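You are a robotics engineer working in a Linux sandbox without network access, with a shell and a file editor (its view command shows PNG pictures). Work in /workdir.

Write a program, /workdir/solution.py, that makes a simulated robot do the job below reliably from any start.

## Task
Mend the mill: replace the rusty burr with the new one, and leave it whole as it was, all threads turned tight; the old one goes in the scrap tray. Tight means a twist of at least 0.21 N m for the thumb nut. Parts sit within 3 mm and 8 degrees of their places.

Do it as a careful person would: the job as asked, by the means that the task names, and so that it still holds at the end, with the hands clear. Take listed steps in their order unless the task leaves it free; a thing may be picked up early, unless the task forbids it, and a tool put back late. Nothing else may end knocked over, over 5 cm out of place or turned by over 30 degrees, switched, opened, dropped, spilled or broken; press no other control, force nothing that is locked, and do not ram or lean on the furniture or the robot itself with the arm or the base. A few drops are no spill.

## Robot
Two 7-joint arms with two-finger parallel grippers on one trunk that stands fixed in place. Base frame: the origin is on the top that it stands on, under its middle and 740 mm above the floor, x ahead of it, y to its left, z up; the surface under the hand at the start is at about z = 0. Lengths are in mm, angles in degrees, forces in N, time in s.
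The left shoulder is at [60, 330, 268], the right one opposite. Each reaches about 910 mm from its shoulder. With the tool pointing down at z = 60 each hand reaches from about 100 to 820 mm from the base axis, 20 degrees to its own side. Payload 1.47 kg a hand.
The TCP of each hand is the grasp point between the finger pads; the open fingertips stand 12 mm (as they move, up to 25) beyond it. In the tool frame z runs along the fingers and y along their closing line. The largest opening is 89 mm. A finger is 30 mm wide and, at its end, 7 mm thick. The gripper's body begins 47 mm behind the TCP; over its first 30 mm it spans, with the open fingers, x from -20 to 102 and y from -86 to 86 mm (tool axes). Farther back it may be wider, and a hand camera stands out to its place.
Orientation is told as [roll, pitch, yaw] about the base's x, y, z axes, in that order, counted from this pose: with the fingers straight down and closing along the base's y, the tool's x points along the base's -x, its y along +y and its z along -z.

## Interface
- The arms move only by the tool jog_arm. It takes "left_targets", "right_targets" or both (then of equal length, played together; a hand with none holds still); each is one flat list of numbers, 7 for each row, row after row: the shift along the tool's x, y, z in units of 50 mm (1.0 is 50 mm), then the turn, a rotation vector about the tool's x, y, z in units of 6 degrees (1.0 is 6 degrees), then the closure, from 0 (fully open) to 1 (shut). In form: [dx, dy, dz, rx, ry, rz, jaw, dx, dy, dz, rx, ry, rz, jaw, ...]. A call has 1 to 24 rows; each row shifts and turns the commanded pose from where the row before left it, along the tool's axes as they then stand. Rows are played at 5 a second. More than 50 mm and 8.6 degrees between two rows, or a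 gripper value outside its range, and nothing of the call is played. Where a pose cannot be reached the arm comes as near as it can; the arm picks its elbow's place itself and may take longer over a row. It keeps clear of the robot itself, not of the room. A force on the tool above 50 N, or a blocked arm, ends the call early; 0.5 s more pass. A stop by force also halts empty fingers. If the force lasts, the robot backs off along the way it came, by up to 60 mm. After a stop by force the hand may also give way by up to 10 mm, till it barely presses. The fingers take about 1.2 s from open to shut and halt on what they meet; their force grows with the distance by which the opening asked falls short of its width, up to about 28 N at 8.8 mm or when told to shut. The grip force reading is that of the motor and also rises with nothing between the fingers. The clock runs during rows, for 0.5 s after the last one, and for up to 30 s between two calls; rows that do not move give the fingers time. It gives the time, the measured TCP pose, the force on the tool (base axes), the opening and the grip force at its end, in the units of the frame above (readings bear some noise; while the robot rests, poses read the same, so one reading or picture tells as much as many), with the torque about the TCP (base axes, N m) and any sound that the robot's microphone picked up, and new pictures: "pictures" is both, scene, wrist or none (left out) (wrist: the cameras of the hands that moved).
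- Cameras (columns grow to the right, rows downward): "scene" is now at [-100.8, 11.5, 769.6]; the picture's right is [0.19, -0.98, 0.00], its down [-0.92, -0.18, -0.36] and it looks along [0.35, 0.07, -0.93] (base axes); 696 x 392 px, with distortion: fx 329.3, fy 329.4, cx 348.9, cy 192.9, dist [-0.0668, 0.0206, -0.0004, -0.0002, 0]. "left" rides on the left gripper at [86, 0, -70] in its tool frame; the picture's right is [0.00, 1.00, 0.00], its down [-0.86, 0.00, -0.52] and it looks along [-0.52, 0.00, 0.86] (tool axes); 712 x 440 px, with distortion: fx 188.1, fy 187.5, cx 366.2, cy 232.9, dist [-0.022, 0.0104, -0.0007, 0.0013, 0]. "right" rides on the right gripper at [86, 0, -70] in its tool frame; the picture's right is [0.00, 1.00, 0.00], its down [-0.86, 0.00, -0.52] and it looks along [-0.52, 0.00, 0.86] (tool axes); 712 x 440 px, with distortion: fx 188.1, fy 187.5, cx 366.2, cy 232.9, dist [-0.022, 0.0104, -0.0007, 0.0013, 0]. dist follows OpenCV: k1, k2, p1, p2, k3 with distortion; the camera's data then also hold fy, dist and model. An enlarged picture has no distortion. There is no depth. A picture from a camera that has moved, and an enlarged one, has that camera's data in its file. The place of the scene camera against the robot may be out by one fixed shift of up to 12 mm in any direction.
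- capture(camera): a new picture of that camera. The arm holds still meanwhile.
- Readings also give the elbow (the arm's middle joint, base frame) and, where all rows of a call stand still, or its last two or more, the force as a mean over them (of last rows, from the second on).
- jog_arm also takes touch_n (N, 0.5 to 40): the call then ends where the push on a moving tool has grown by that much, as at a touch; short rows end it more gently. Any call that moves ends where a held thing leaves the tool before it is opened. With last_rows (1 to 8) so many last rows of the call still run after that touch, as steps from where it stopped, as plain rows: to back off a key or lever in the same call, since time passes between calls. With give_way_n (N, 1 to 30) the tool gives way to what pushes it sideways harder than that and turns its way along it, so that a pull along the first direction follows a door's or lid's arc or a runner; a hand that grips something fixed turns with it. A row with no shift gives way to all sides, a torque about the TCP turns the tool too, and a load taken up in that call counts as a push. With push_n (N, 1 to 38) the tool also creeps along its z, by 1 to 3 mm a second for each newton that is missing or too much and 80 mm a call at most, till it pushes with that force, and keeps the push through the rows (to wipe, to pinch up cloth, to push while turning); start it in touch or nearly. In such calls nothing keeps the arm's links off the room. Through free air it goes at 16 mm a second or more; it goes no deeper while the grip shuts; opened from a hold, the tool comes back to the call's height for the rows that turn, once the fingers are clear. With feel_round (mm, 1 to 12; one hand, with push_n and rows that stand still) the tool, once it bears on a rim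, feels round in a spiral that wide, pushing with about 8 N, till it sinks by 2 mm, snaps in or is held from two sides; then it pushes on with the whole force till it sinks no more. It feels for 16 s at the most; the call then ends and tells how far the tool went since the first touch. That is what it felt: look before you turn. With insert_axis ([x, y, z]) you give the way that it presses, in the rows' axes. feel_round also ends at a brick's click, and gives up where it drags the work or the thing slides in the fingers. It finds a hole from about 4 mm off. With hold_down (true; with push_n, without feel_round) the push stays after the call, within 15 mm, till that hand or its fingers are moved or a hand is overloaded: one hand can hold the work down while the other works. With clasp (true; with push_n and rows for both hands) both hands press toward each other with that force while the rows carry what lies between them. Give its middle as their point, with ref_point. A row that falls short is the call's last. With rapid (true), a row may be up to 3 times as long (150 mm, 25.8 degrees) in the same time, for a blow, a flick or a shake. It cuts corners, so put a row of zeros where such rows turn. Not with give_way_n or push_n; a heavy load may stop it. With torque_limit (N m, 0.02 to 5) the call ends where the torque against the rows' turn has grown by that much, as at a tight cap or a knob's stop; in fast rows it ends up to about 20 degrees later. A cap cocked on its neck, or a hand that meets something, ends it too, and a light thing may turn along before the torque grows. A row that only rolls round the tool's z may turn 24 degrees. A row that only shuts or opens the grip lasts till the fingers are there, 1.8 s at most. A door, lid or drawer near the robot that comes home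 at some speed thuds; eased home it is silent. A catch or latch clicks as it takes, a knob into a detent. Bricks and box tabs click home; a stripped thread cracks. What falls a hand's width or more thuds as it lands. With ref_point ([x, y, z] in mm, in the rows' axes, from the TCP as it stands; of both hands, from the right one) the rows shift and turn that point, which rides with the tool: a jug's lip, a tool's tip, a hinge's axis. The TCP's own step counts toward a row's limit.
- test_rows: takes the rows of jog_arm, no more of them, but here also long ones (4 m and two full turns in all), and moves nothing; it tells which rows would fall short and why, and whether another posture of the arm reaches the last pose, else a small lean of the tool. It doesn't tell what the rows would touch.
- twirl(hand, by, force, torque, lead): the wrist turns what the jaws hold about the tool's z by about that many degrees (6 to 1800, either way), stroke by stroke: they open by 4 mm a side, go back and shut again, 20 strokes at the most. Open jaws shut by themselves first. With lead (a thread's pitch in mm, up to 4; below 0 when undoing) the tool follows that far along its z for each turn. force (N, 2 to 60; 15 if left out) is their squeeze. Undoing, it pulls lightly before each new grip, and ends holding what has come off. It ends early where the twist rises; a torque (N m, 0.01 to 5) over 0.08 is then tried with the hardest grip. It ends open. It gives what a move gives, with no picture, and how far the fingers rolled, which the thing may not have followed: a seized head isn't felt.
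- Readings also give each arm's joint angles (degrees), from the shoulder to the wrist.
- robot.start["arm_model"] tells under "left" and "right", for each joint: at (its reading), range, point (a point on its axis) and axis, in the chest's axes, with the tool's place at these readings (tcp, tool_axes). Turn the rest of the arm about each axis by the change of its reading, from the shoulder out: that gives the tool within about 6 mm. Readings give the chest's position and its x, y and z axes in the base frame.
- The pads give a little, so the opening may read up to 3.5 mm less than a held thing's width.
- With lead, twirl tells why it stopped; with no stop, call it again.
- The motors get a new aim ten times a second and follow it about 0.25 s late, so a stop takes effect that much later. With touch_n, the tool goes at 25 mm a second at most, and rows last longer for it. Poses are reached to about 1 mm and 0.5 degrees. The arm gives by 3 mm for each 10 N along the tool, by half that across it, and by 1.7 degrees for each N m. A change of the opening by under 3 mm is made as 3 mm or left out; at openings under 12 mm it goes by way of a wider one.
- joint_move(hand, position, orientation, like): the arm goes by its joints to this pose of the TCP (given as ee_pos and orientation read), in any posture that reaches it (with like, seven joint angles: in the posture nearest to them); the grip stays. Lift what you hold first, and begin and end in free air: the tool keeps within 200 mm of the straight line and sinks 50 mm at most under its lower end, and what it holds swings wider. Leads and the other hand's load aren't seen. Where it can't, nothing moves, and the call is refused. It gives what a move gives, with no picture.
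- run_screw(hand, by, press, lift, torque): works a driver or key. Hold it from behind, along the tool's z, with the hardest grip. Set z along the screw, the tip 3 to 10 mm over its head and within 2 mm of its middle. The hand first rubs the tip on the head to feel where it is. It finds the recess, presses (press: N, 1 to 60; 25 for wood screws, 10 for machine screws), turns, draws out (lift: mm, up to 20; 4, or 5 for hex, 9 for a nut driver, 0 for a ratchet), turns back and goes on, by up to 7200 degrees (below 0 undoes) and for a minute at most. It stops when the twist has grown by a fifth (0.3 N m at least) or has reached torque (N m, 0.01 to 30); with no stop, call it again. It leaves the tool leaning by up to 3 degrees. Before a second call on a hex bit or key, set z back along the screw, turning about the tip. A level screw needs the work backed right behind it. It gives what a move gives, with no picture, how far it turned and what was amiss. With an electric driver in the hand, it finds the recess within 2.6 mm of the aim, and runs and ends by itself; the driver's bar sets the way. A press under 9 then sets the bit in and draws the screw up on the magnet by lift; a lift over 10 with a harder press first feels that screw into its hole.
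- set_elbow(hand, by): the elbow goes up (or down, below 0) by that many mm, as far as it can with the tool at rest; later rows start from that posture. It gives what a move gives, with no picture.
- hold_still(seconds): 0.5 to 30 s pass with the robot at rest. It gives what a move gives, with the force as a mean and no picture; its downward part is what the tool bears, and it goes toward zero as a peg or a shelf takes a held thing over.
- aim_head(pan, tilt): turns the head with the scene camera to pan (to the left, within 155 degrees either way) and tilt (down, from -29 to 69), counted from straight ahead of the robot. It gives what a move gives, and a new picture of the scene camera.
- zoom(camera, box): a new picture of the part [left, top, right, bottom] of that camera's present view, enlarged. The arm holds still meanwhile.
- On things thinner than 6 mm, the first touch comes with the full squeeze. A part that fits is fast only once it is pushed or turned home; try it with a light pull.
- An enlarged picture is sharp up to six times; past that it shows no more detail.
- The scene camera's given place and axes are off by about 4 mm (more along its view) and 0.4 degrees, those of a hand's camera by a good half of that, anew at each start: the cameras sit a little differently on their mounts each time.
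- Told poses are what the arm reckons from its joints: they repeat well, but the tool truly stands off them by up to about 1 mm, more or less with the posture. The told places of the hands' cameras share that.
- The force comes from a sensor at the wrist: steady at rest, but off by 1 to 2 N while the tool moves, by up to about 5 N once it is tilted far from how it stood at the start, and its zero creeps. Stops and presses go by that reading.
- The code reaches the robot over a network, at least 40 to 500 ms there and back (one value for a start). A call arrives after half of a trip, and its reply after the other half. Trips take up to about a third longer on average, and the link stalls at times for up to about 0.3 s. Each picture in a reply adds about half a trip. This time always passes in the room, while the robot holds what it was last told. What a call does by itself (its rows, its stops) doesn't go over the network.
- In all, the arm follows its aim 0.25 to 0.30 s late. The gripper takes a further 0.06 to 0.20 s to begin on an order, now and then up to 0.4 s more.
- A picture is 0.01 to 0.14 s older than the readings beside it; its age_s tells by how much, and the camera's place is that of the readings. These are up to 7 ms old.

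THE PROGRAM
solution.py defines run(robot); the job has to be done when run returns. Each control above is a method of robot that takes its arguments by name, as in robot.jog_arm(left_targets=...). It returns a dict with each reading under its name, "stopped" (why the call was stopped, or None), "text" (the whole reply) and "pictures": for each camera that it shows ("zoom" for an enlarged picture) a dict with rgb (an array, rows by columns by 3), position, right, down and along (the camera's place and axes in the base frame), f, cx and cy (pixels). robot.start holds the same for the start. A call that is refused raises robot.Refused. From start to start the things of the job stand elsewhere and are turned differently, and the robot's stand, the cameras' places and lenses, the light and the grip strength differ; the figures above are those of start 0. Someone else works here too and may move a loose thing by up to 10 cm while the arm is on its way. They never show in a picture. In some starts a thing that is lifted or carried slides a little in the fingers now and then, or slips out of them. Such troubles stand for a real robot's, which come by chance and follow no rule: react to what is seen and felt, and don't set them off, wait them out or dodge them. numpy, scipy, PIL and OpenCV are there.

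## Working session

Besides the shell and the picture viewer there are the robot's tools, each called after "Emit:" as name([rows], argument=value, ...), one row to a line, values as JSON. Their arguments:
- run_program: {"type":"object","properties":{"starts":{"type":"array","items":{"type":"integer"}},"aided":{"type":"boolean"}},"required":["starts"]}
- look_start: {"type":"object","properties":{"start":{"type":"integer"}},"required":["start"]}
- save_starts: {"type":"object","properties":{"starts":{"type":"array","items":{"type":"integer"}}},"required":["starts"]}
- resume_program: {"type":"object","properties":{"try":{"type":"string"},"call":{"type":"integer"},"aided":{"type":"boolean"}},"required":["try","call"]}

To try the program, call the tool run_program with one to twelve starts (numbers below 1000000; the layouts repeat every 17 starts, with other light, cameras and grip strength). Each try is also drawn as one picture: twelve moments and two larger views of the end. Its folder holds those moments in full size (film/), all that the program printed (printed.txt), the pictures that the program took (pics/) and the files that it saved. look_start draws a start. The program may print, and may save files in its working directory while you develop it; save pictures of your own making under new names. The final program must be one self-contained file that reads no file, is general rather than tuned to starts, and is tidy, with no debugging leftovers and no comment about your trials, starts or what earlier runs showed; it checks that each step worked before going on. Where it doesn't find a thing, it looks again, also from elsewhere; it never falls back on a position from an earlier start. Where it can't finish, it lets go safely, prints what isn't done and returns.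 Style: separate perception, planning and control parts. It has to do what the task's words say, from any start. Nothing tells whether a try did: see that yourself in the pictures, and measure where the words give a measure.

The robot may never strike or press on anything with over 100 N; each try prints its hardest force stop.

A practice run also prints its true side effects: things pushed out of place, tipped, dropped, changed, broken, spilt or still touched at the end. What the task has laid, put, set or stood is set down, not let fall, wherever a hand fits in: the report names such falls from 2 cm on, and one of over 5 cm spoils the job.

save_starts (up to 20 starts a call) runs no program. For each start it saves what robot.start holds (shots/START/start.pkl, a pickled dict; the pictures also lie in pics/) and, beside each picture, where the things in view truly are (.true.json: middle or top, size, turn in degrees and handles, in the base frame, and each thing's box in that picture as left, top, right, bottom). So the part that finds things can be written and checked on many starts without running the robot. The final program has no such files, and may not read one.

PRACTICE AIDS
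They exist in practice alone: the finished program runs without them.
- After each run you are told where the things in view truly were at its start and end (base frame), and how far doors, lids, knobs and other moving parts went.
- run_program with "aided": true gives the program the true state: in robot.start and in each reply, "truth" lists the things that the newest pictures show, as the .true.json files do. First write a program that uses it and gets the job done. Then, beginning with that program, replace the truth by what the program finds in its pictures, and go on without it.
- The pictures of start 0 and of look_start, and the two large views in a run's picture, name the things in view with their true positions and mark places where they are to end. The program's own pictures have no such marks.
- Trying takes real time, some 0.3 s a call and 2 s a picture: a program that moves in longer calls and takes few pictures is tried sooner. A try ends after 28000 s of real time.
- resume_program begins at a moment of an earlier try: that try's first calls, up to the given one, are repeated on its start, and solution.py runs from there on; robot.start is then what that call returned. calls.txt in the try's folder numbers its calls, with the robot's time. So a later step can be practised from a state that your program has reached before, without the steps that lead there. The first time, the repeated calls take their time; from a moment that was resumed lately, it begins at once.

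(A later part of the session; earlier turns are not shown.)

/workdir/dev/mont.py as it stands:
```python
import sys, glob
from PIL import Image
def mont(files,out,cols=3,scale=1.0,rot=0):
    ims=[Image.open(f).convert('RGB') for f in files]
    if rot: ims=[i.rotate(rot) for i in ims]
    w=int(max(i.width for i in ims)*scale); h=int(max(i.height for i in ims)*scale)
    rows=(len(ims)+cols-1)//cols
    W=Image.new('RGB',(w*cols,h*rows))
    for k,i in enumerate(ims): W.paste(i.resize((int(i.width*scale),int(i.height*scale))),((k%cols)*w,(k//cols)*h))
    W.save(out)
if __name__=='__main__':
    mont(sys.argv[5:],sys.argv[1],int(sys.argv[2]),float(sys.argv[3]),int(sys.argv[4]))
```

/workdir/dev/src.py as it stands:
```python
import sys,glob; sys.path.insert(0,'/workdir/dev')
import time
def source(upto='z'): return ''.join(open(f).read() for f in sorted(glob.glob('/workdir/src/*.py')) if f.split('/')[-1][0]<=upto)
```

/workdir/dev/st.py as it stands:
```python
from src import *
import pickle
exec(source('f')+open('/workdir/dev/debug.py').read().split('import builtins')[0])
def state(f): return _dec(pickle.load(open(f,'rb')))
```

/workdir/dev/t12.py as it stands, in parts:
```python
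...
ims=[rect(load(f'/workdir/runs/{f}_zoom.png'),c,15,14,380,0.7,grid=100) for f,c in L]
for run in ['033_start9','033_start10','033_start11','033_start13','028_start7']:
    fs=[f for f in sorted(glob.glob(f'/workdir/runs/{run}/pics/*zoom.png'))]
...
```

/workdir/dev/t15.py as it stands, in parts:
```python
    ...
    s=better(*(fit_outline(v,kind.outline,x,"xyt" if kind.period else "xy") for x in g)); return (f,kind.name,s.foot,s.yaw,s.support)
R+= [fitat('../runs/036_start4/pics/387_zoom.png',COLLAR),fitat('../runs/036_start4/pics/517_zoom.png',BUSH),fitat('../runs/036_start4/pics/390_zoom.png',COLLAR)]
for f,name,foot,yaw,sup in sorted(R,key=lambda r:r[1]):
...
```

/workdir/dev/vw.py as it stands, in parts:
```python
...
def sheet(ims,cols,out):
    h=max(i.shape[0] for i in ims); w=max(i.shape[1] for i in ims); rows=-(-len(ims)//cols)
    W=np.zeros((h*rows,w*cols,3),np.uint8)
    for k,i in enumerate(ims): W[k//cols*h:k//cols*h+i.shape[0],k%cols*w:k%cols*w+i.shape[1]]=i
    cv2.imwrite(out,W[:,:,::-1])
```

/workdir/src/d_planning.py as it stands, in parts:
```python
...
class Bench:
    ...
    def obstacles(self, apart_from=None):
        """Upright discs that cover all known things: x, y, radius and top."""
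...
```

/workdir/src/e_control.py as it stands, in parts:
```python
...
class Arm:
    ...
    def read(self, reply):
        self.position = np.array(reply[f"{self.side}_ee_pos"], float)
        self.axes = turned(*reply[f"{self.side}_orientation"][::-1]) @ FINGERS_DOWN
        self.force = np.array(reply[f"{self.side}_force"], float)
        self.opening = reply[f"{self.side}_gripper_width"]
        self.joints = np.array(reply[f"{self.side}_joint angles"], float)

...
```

```bash
cd /workdir; for s in 15 3; do echo == $s; grep -v "twist" runs/037_start$s/log.txt | cut -c1-230 | head -75; done
```

```text
== 15
[12 c9] survey 3 [ 211.49 -189.07   -6.47] [134.4  -6.4   0. ] [161.55 128.42   0.  ]
[12 c9] == next: measure the mill
[47 c37] mill right [ 211.95 -200.02    0.  ] [-2.91 -0.4  -3.47] 0.19 5 (-264.53 -24.53)
[72 c56] mill right [ 211.9  -199.86    0.  ] [0.25 0.23 0.  ] 0.14 5 (-264.53 -24.53)
[72 c56] == next: take off the thumb nut
[187 c112] lift thumb nut [-0.   -0.15 34.5 ] 65.84
[201 c119] set down thumb nut [300.14 -80.03  34.5  256.17] True -1.60
[203 c120] == next: take off the crank
[214 c127] lift crank [-0.27  0.35 26.8 ] 0.00
[229 c134] set down crank [ 280.31 -359.69   26.8   172.21] True -0.50
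[231 c135] == next: take off the notched collar
[245 c142] lift notched collar [-0.21 -0.22 27.5 ] -60.00
[258 c149] set down notched collar [ 360.25 -280.18   27.5   189.45] True -0.20
[259 c150] == next: take off the hopper
[274 c157] lift hopper [-0.28 -0.32 63.  ] 0.00
[290 c164] set down hopper [ 400.21 -400.37   63.    168.35] True -0.10
[292 c165] == next: take off the bush
[306 c172] lift bush [-0.68  0.33 27.7 ] -60.00
[309 c173]   STOP stopped in row 13 (right hand): the held thing left the tool; the commanded pose is now the measured one
[309 c173] PRINT Setback: stopped in row 13 (right hand): the held thing left the tool; the commanded pose is now the measured one
[311 c174] lost bush [ 211.9  -200.16  123.7 ]
[319 c182] on spindle bush None
[321 c184] spot bush None
[328 c188] on spindle bush None
[330 c190] spot bush None
[343 c195] on spindle bush Sighting(foot=array([ 211.9 , -199.86,   66.35]), yaw=np.float64(269.63141206292767), pitch=np.float64(0.0), support=0.40816326530612246, lie=None)
[355 c200] lift bush [-0.56 -0.16 27.14] -60.00
[364 c204]   !! (heard: thud)
[364 c204]   STOP stopped in row 18 (right hand): the held thing left the tool; the commanded pose is now the measured one
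[364 c204] PRINT Setback: stopped in row 18 (right hand): the held thing left the tool; the commanded pose is now the measured one
[366 c205]   !! (heard: thud, thud)
[366 c205] lost bush [ 246.22 -404.76  135.36]
[374 c213] spot bush None
[381 c217] spot bush None
[393 c222] spot bush None
[402 c228] spot bush None
[402 c229] spot bush None
[402 c230] spot bush None
[402 c231] spot bush None
[402 c232] spot bush None
[402 c233] spot bush None
[402 c234] spot bush None
[414 c237] spot bush None
[419 c242] spot bush None
[426 c247] spot bush None
[433 c252] spot bush None
[444 c258] spot bush None
[450 c263] spot bush None
[457 c268] spot bush None
[464 c273] spot bush None
[464 c273] PRINT Setback: the bush is nowhere to be seen
[473 c279] spot bush None
[480 c283] spot bush None
[492 c288] spot bush None
[501 c294] spot bush None
[501 c295] spot bush None
[501 c296] spot bush None
[501 c297] spot bush None
[501 c298] spot bush None
[501 c299] spot bush None
[501 c300] spot bush None
[513 c303] spot bush None
[519 c308] spot bush None
[525 c313] spot bush None
[532 c318] spot bush None
[544 c324] spot bush None
[550 c329] spot bush None
[556 c334] spot bush None
[562 c339] spot bush None
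[562 c339] PRINT Setback: the bush is nowhere to be seen
[571 c345] spot bush None
[578 c349] spot bush None
[590 c354] spot bush None
[600 c360] spot bush None
[600 c361] spot bush None
== 3
[11 c10] survey 4 [161.31  60.32   7.88] [294.4 200.    0. ] [497.16 274.01   0.  ]
[11 c10] == next: measure the mill
[43 c38] mill left [150.03  62.15   0.  ] [-2.11  1.63 -0.03] 0.15 5 (-295.86 -145.86)
[59 c57] mill left [150.14  62.15   0.  ] [ 0.19 -0.01 -0.  ] 0.07 5 (-295.86 -145.86)
[59 c57] == next: take off the thumb nut
[185 c138] lift thumb nut [ 0.12  0.34 34.2 ] -10.71
[199 c146] set down thumb nut [180.3  -79.79  34.2  106.31] True -0.30
[200 c147] == next: take off the crank
[212 c154] lift crank [-0.48 -0.12 27.2 ] 0.00
[226 c161] set down crank [ 140.45 -159.79   27.2   219.27] True -1.90
[228 c162] == next: take off the notched collar
[238 c169] lift notched collar [-0.56  0.32 27.4 ] -30.00
[249 c176] set down notched collar [ 260.64 -120.08   27.4   143.96] True 0.30
[251 c177] == next: take off the hopper
[264 c184] lift hopper [-0.44 -0.33 62.8 ] 0.00
[280 c192] set down hopper [ 239.81 -240.52   62.8   107.52] True 0.70
[282 c193] == next: take off the bush
[294 c200] lift bush [-0.6   0.55 27.2 ] -120.00
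[308 c207] set down bush [280.46 380.67  27.2  192.78] True 0.00
[310 c208] == next: put the rusty burr in the tray
[324 c215] lift rusty burr [ 0.1   0.53 54.9 ] -120.00
[335 c221] tray ([282.8 196.4   0. ] 0.89)
[342 c226] set down rusty burr [282.97 196.91  58.9  150.  ] True 0.50
[343 c227] == next: put on the new burr
[351 c232] spot new burr ([479.03 273.05   0.  ] [-18.13  -0.96   0.  ] 0.00 0.98 None)
[359 c238] between new burr ([-0.42 -0.27  0.  ] 0.00 0.95)
[362 c241] between new burr ([-0.04  0.48  0.  ] 0.00 0.84)
[362 c241] lift new burr [ 0.08 -0.05 54.8 ] -90.00
[364 c242]   STOP stopped in row 5 (left hand): the held thing left the tool; the commanded pose is now the measured one
[364 c242] PRINT Setback: stopped in row 5 (left hand): the held thing left the tool; the commanded pose is now the measured one
[366 c243] lost new burr [478.34 272.99 132.9 ]
[375 c250] spot new burr None
[377 c254] spot new burr None
[383 c258] spot new burr None
[391 c264] spot new burr None
[391 c265] spot new burr None
[391 c266] spot new burr None
[391 c267] spot new burr None
[391 c268] spot new burr None
[391 c269] spot new burr None
[391 c270] spot new burr None
[397 c273] spot new burr None
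[402 c278] spot new burr None
[407 c283] spot new burr None
[412 c288] spot new burr None
[420 c294] spot new burr None
[423 c297]   STOP stopped (right hand): the force on the tool passed its limit at 50 N (the readings are from after the stop); the commanded pose is now the measured one
[423 c297] PRINT Setback: stopped (right hand): the force on the tool passed its limit at 50 N (the readings are from after the stop); the commanded pose is now the measured one
[434 c304] spot new burr None
[437 c308] spot new burr None
[439 c312] spot new burr None
[447 c318] spot new burr None
[447 c319] spot new burr None
[447 c320] spot new burr None
[447 c321] spot new burr None
[447 c322] spot new burr None
[447 c323] spot new burr None
[447 c324] spot new burr None
[454 c327] spot new burr None
[458 c332] spot new burr None
[463 c337] spot new burr None
[468 c342] spot new burr None
[478 c348] spot new burr None
[481 c353] spot new burr None
[486 c358] spot new burr None
[489 c361]   STOP stopped (right hand): the force on the tool passed its limit at 70 N (the readings are from after the stop); the commanded pose is now the measured one
[489 c361] PRINT Setback: stopped (right hand): the force on the tool passed its limit at 70 N (the readings are from after the stop); the commanded pose is now the measured one
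[499 c367] spot new burr None
[502 c371] spot new burr None
[505 c375] spot new burr None
[512 c381] spot new burr None
[512 c382] spot new burr None
[512 c383] spot new burr None
[512 c384] spot new burr None
[512 c385] spot new burr None
```

View /workdir/runs/037_start3/film.png

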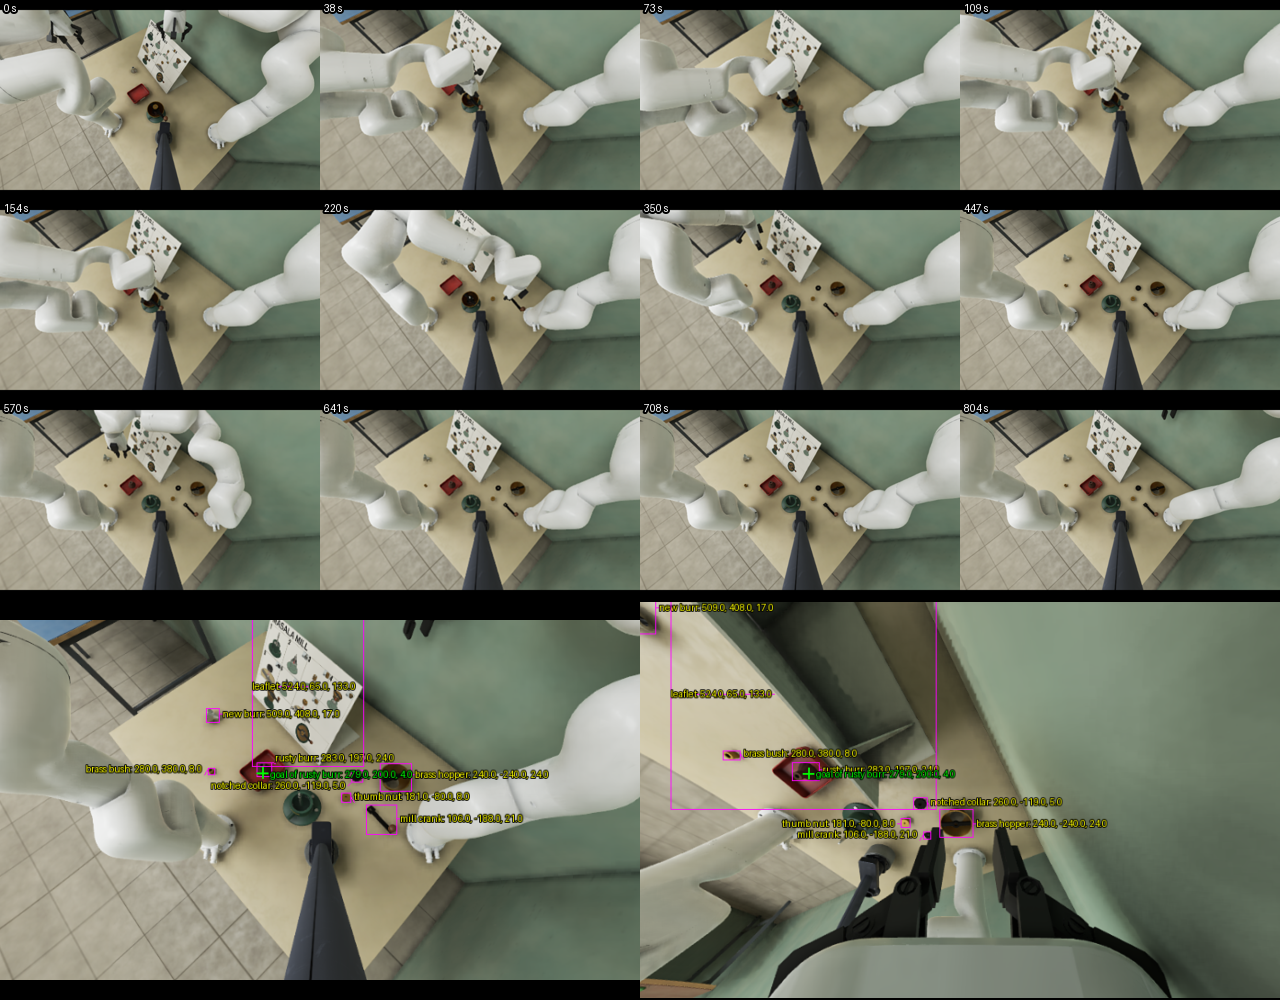

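```bash
cd /workdir; grep -A3 " lost " runs/*/log.txt | grep -E " lost | spot .*\(|on spindle .*Sight" | cut -c1-170 | sed 's#runs/##; s#/log.txt##'; echo; grep -v "twist" runs/037_start16/log.txt | sed -n 12,45p | cut -c1-200
```

```text
033_start14:[184 c132] lost crank [ 339.21 -400.34  134.4 ]
037_start14:[535 c343] lost thumb nut [ 201.69 -120.73   95.4 ]
037_start14-[542 c351] spot thumb nut ([ 201.88 -121.9     0.  ] [  0.19  -1.17 -95.4 ] 0.00 0.78 None)
037_start14-[545 c355] spot thumb nut ([ 201.6  -121.61    0.  ] [-0.28  0.29  0.  ] 0.00 0.83 None)
037_start15:[311 c174] lost bush [ 211.9  -200.16  123.7 ]
037_start15:[366 c205] lost bush [ 246.22 -404.76  135.36]
037_start16:[291 c183] lost bush [219.38 -60.09  12.  ]
037_start16-[298 c191] spot bush ([221.66 -56.8    0.  ] [  2.28   3.29 -12.  ] 0.00 0.83 None)
037_start3:[366 c243] lost new burr [478.34 272.99 132.9 ]

[220 c145] lift notched collar [ 0.25 -0.55 27.2 ] -90.00
[233 c152] set down notched collar [ 140.42 -120.43   27.2   249.15] True -0.20
[234 c153] == next: take off the hopper
[245 c160] lift hopper [ 0.05 -0.44 63.6 ] 0.00
[262 c168] set down hopper [ 139.57 -540.11   63.6   110.86] True 3.20
[264 c169] == next: take off the bush
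[276 c176] lift bush [ 0.45 -0.05 27.4 ] -90.00
[289 c182] set down bush [219.82 -60.41  27.4  239.36] True 12.00
[289 c182] PRINT Setback: the bush did not come to stand
[291 c183] lost bush [219.38 -60.09  12.  ]
[298 c191] spot bush ([221.66 -56.8    0.  ] [  2.28   3.29 -12.  ] 0.00 0.83 None)
[298 c191] == next: put the rusty burr in the tray
[310 c197] lift rusty burr [-0.05  0.04 55.  ] -90.00
[323 c204] tray ([190.   95.6   0. ] 0.92)
[329 c209]   !! (right hand out of reach, approached as far as the arm can: row 10 (row 10: joint 1 at its end (1 is at the shoulder); short by 6.0 mm and 0.0 degrees))
[329 c209] PRINT Setback: the right arm fell short of its aim
[336 c216] tray ([188.   93.6   0. ] 0.96)
[342 c221]   !! (right hand out of reach, approached as far as the arm can: row 4 (row 4: joint 1 at its end (1 is at the shoulder); short by 3.0 mm and 1.0 degrees))
[342 c221] PRINT Setback: the right arm fell short of its aim
[348 c227] tray ([189.2  94.8   0. ] 0.94)
[354 c232]   !! (right hand out of reach, approached as far as the arm can: row 4 (row 4: joint 1 at its end (1 is at the shoulder); short by 3.0 mm and 1.0 degrees))
[354 c232] PRINT Setback: the right arm fell short of its aim
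[359 c238] tray ([188.8  94.4   0. ] 0.93)
[366 c243] set down rusty burr [188.79  94.47  59.   240.  ] True 0.20
[368 c244] == next: put on the new burr
[375 c249] spot new burr ([ 265.93 -171.57    0.  ] [-1.36  0.54  0.  ] 0.00 0.95 None)
[383 c255] between new burr None
[383 c255] PRINT Setback: the new burr is not between the fingers
[389 c262] spot new burr ([ 184.91 -174.16    0.  ] [-81.02  -2.59   0.  ] 0.00 0.91 None)
[391 c266] spot new burr ([ 184.77 -174.5     0.  ] [-0.14 -0.34  0.  ] 0.00 0.99 None)
[399 c272] between new burr ([-0.32  0.09 -0.  ] 0.00 0.98)
[402 c275] between new burr ([-0.03 -0.21 -0.  ] 0.00 0.87)
[402 c275] lift new burr [-0.64 -0.05 54.1 ] -90.00
[409 c279] over new burr [ 0.82 -0.  ]
```

View /workdir/runs/037_start16/film.png

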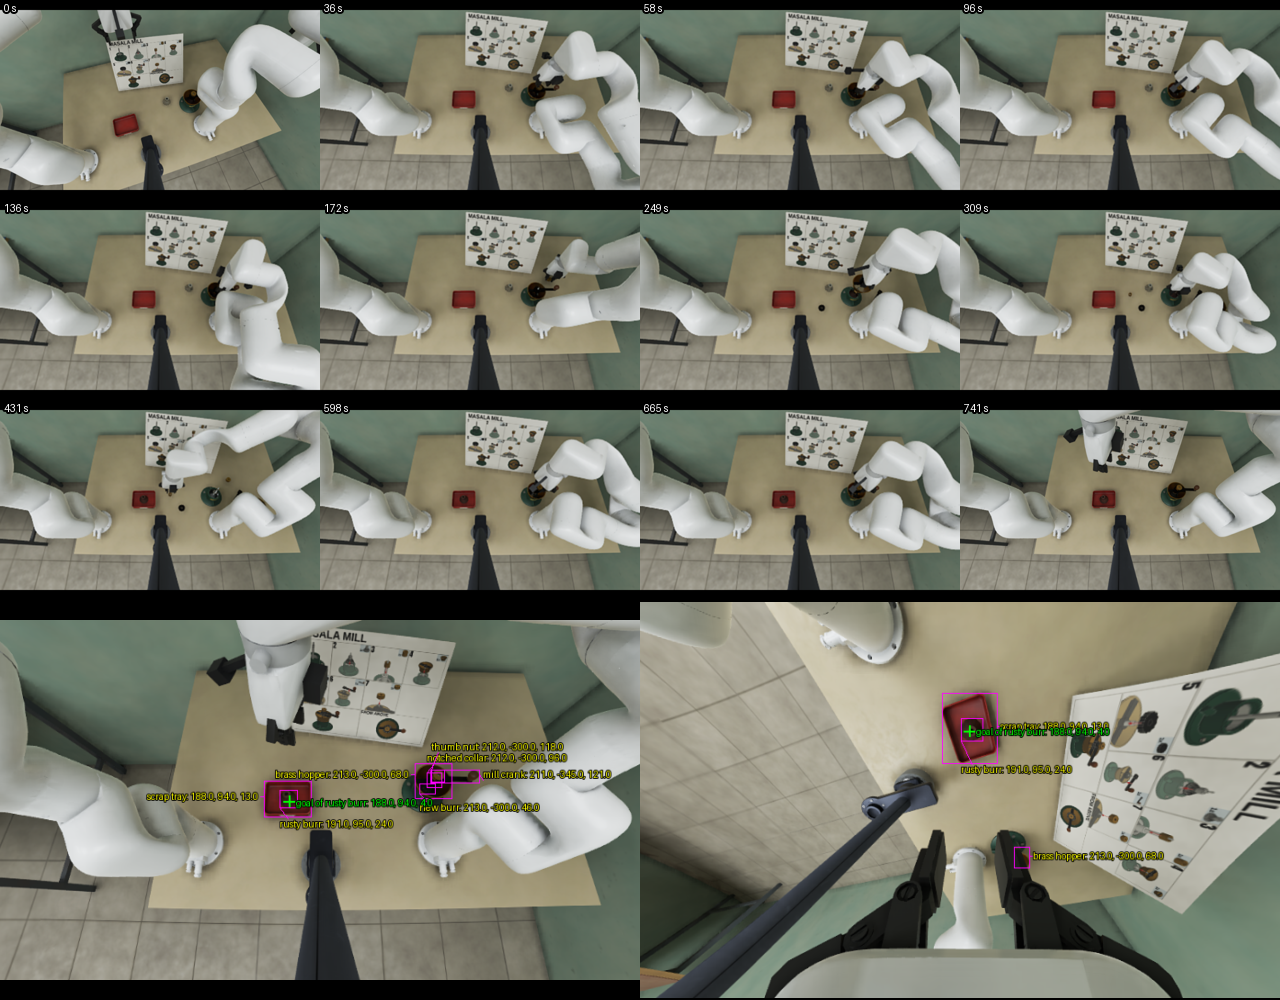

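```bash
cd /workdir; ls runs/037_start15/pics | grep zoom.png | sed -n 11,22p | tr '\n' ' '; ls runs/037_start3/pics | grep zoom.png | sed -n 14,36p | tr '\n' ' '; P=runs/037_start15/pics; Q=runs/037_start3/pics; A=($(ls $P/*zoom.png)); B=($(ls $Q/*zoom.png)); python3 dev/mont.py /tmp/a.png 3 0.8 0 ${A[12]} ${A[14]} ${A[16]} ${B[17]} ${B[18]} ${B[19]} ${B[20]} ${B[22]} ${B[27]}
```

```text
061_zoom.png 064_zoom.png 068_zoom.png 218_zoom.png 220_zoom.png 225_zoom.png 227_zoom.png 232_zoom.png 252_zoom.png 256_zoom.png 262_zoom.png 268_zoom.png 065_zoom.png 257_zoom.png 269_zoom.png 275_zoom.png 278_zoom.png 288_zoom.png 292_zoom.png 296_zoom.png 303_zoom.png 304_zoom.png 305_zoom.png 306_zoom.png 307_zoom.png 308_zoom.png 309_zoom.png 312_zoom.png 317_zoom.png 322_zoom.png 328_zoom.png 334_zoom.png 345_zoom.png 349_zoom.png 353_zoom.png 
```

View /tmp/a.png

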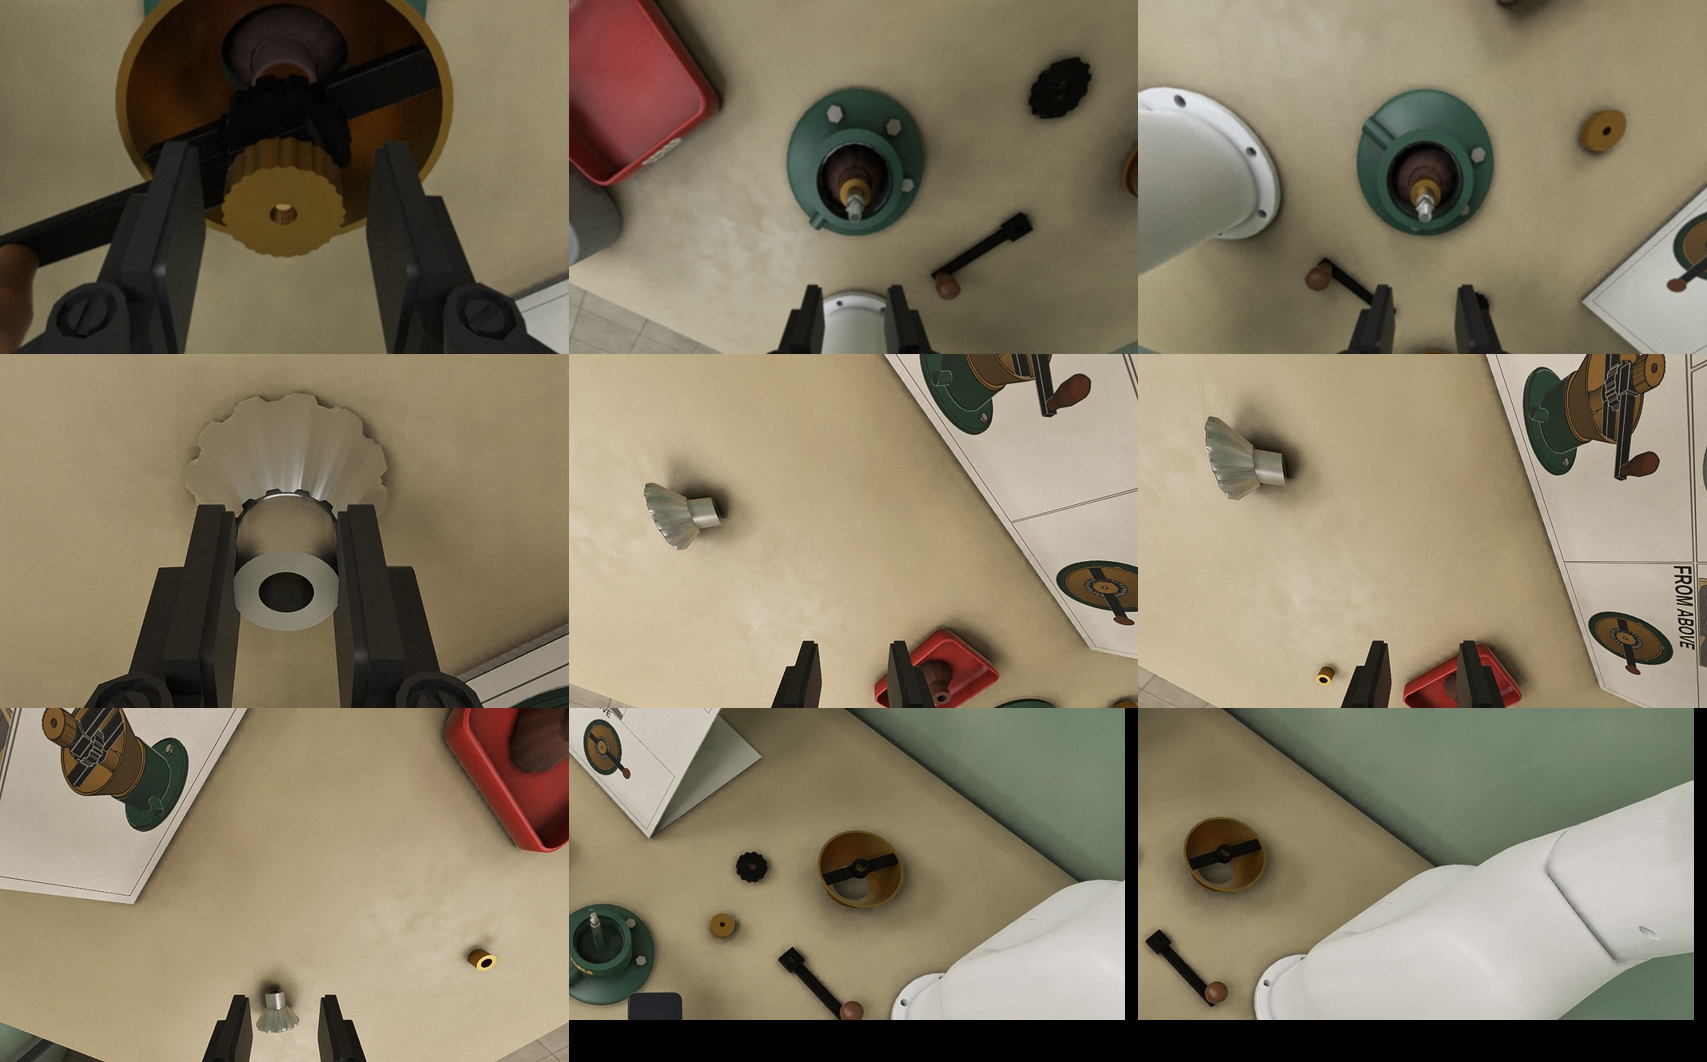

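```bash
cd /workdir; cp -r src src_v3
cd dev; cat > t16.py <<'E'
exec(open('st.py').read())
from vw import sheet
ims=[]
for r in ('037_start1','037_start3','037_start8','037_start14','037_start15','037_start16','036_start0','036_start4','033_start9','033_start10','033_start11','033_start13'):
    f=sorted(glob.glob(f'/workdir/runs/{r}/state_*.pkl'),key=lambda f:int(f.split('_')[-1][:-4]))[6]
    b=state(f)['bench']; o=b.open_space
    im=np.zeros((*o.shape,3),np.uint8); im[o>0]=(200,190,150)
    pts=np.argwhere(o>0)[:,::-1].astype(np.int32); cv2.polylines(im,[cv2.convexHull(pts)],True,(255,0,0))
    for x,y,rad,_ in [*b.obstacles(),(60,330,60,0),(60,-330,60,0)]: cv2.circle(im,(int((y+750)/5),int((x+150)/5)),int(rad/5),(0,0,255))
    im=cv2.resize(im[::-1,::-1].copy(),None,fx=1.5,fy=1.5); cv2.putText(im,r,(5,15),0,0.5,(255,255,255)); ims.append(im)
sheet(ims,4,'/tmp/a.png')
E
python3 t16.py
```

```text
Traceback (most recent call last):
  File "/workdir/dev/t16.py", line 5, in <module>
    f=sorted(glob.glob(f'/workdir/runs/{r}/state_*.pkl'),key=lambda f:int(f.split('_')[-1][:-4]))[6]
      ~~~~~~~~~~~~~~~~~~~~~~~~~~~~~~~~~~~~~~~~~~~~~~~~~~~~~~~~~~~~~~~~~~~~~~~~~~~~~~~~~~~~~~~~~~~^^^
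IndexError: list index out of range
```

View /tmp/a.png

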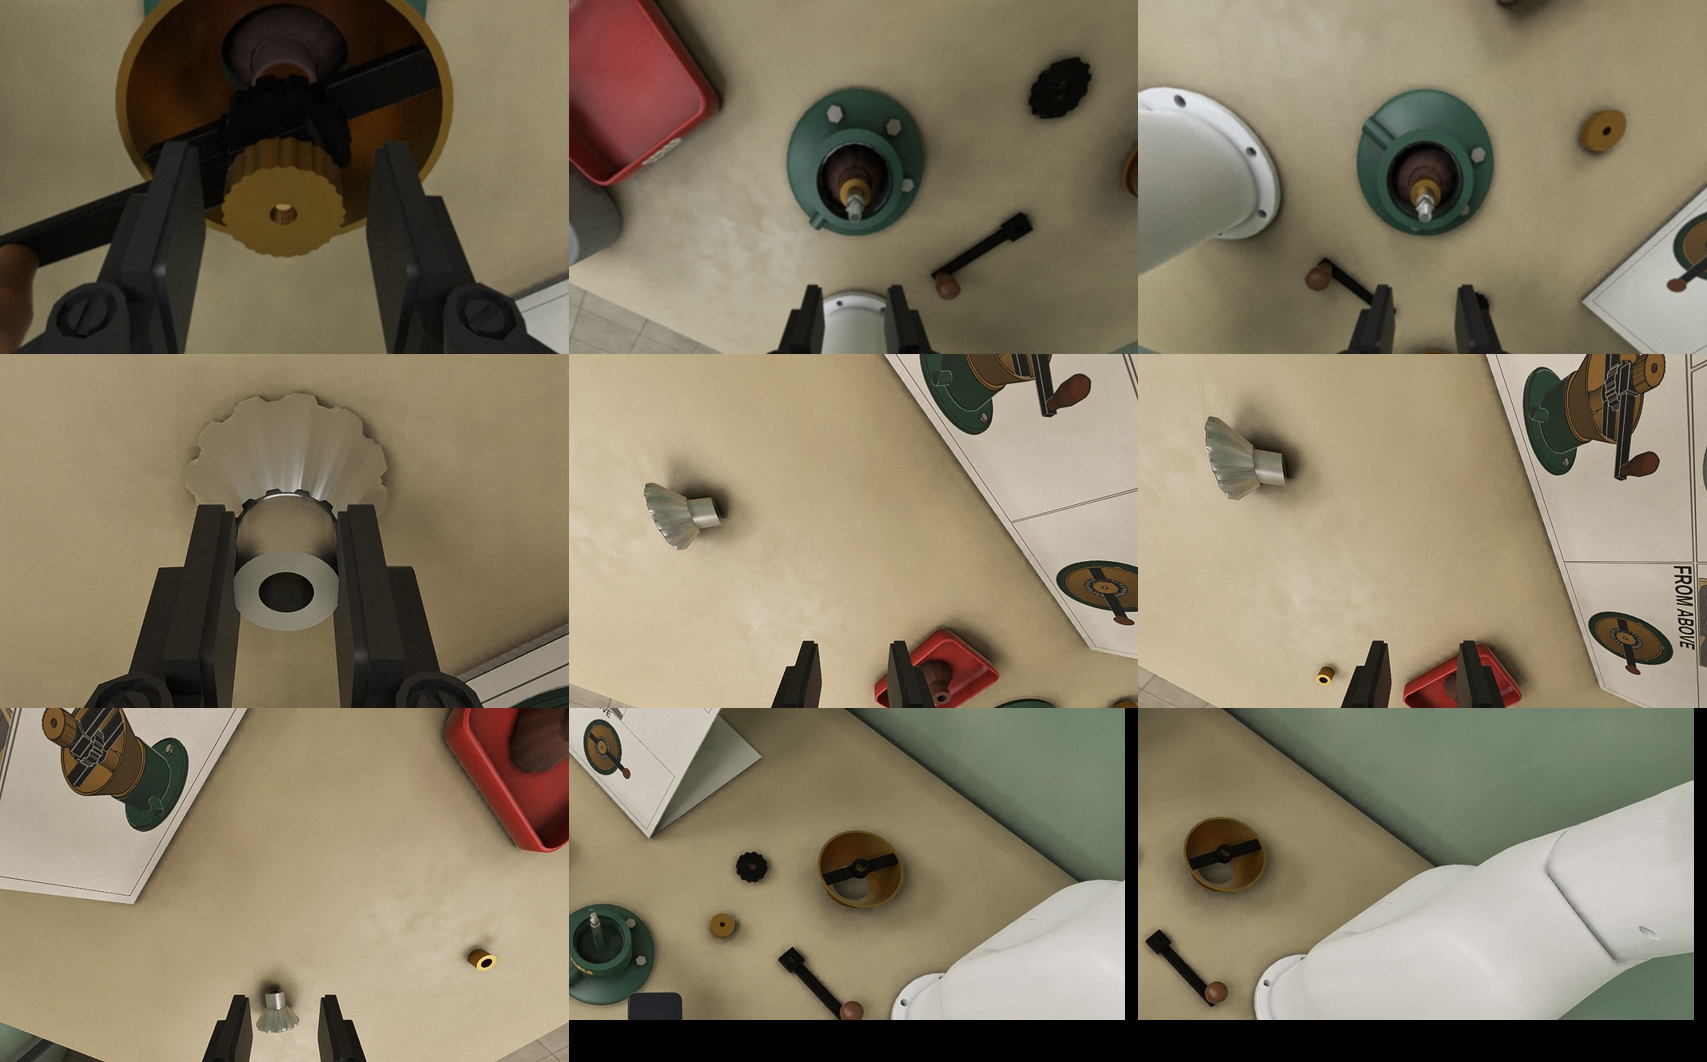

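```bash
cd /workdir/dev; sed -i 's/))\[6\]/))[:7][-1]/' t16.py; python3 t16.py
```

```text
(no output)
```

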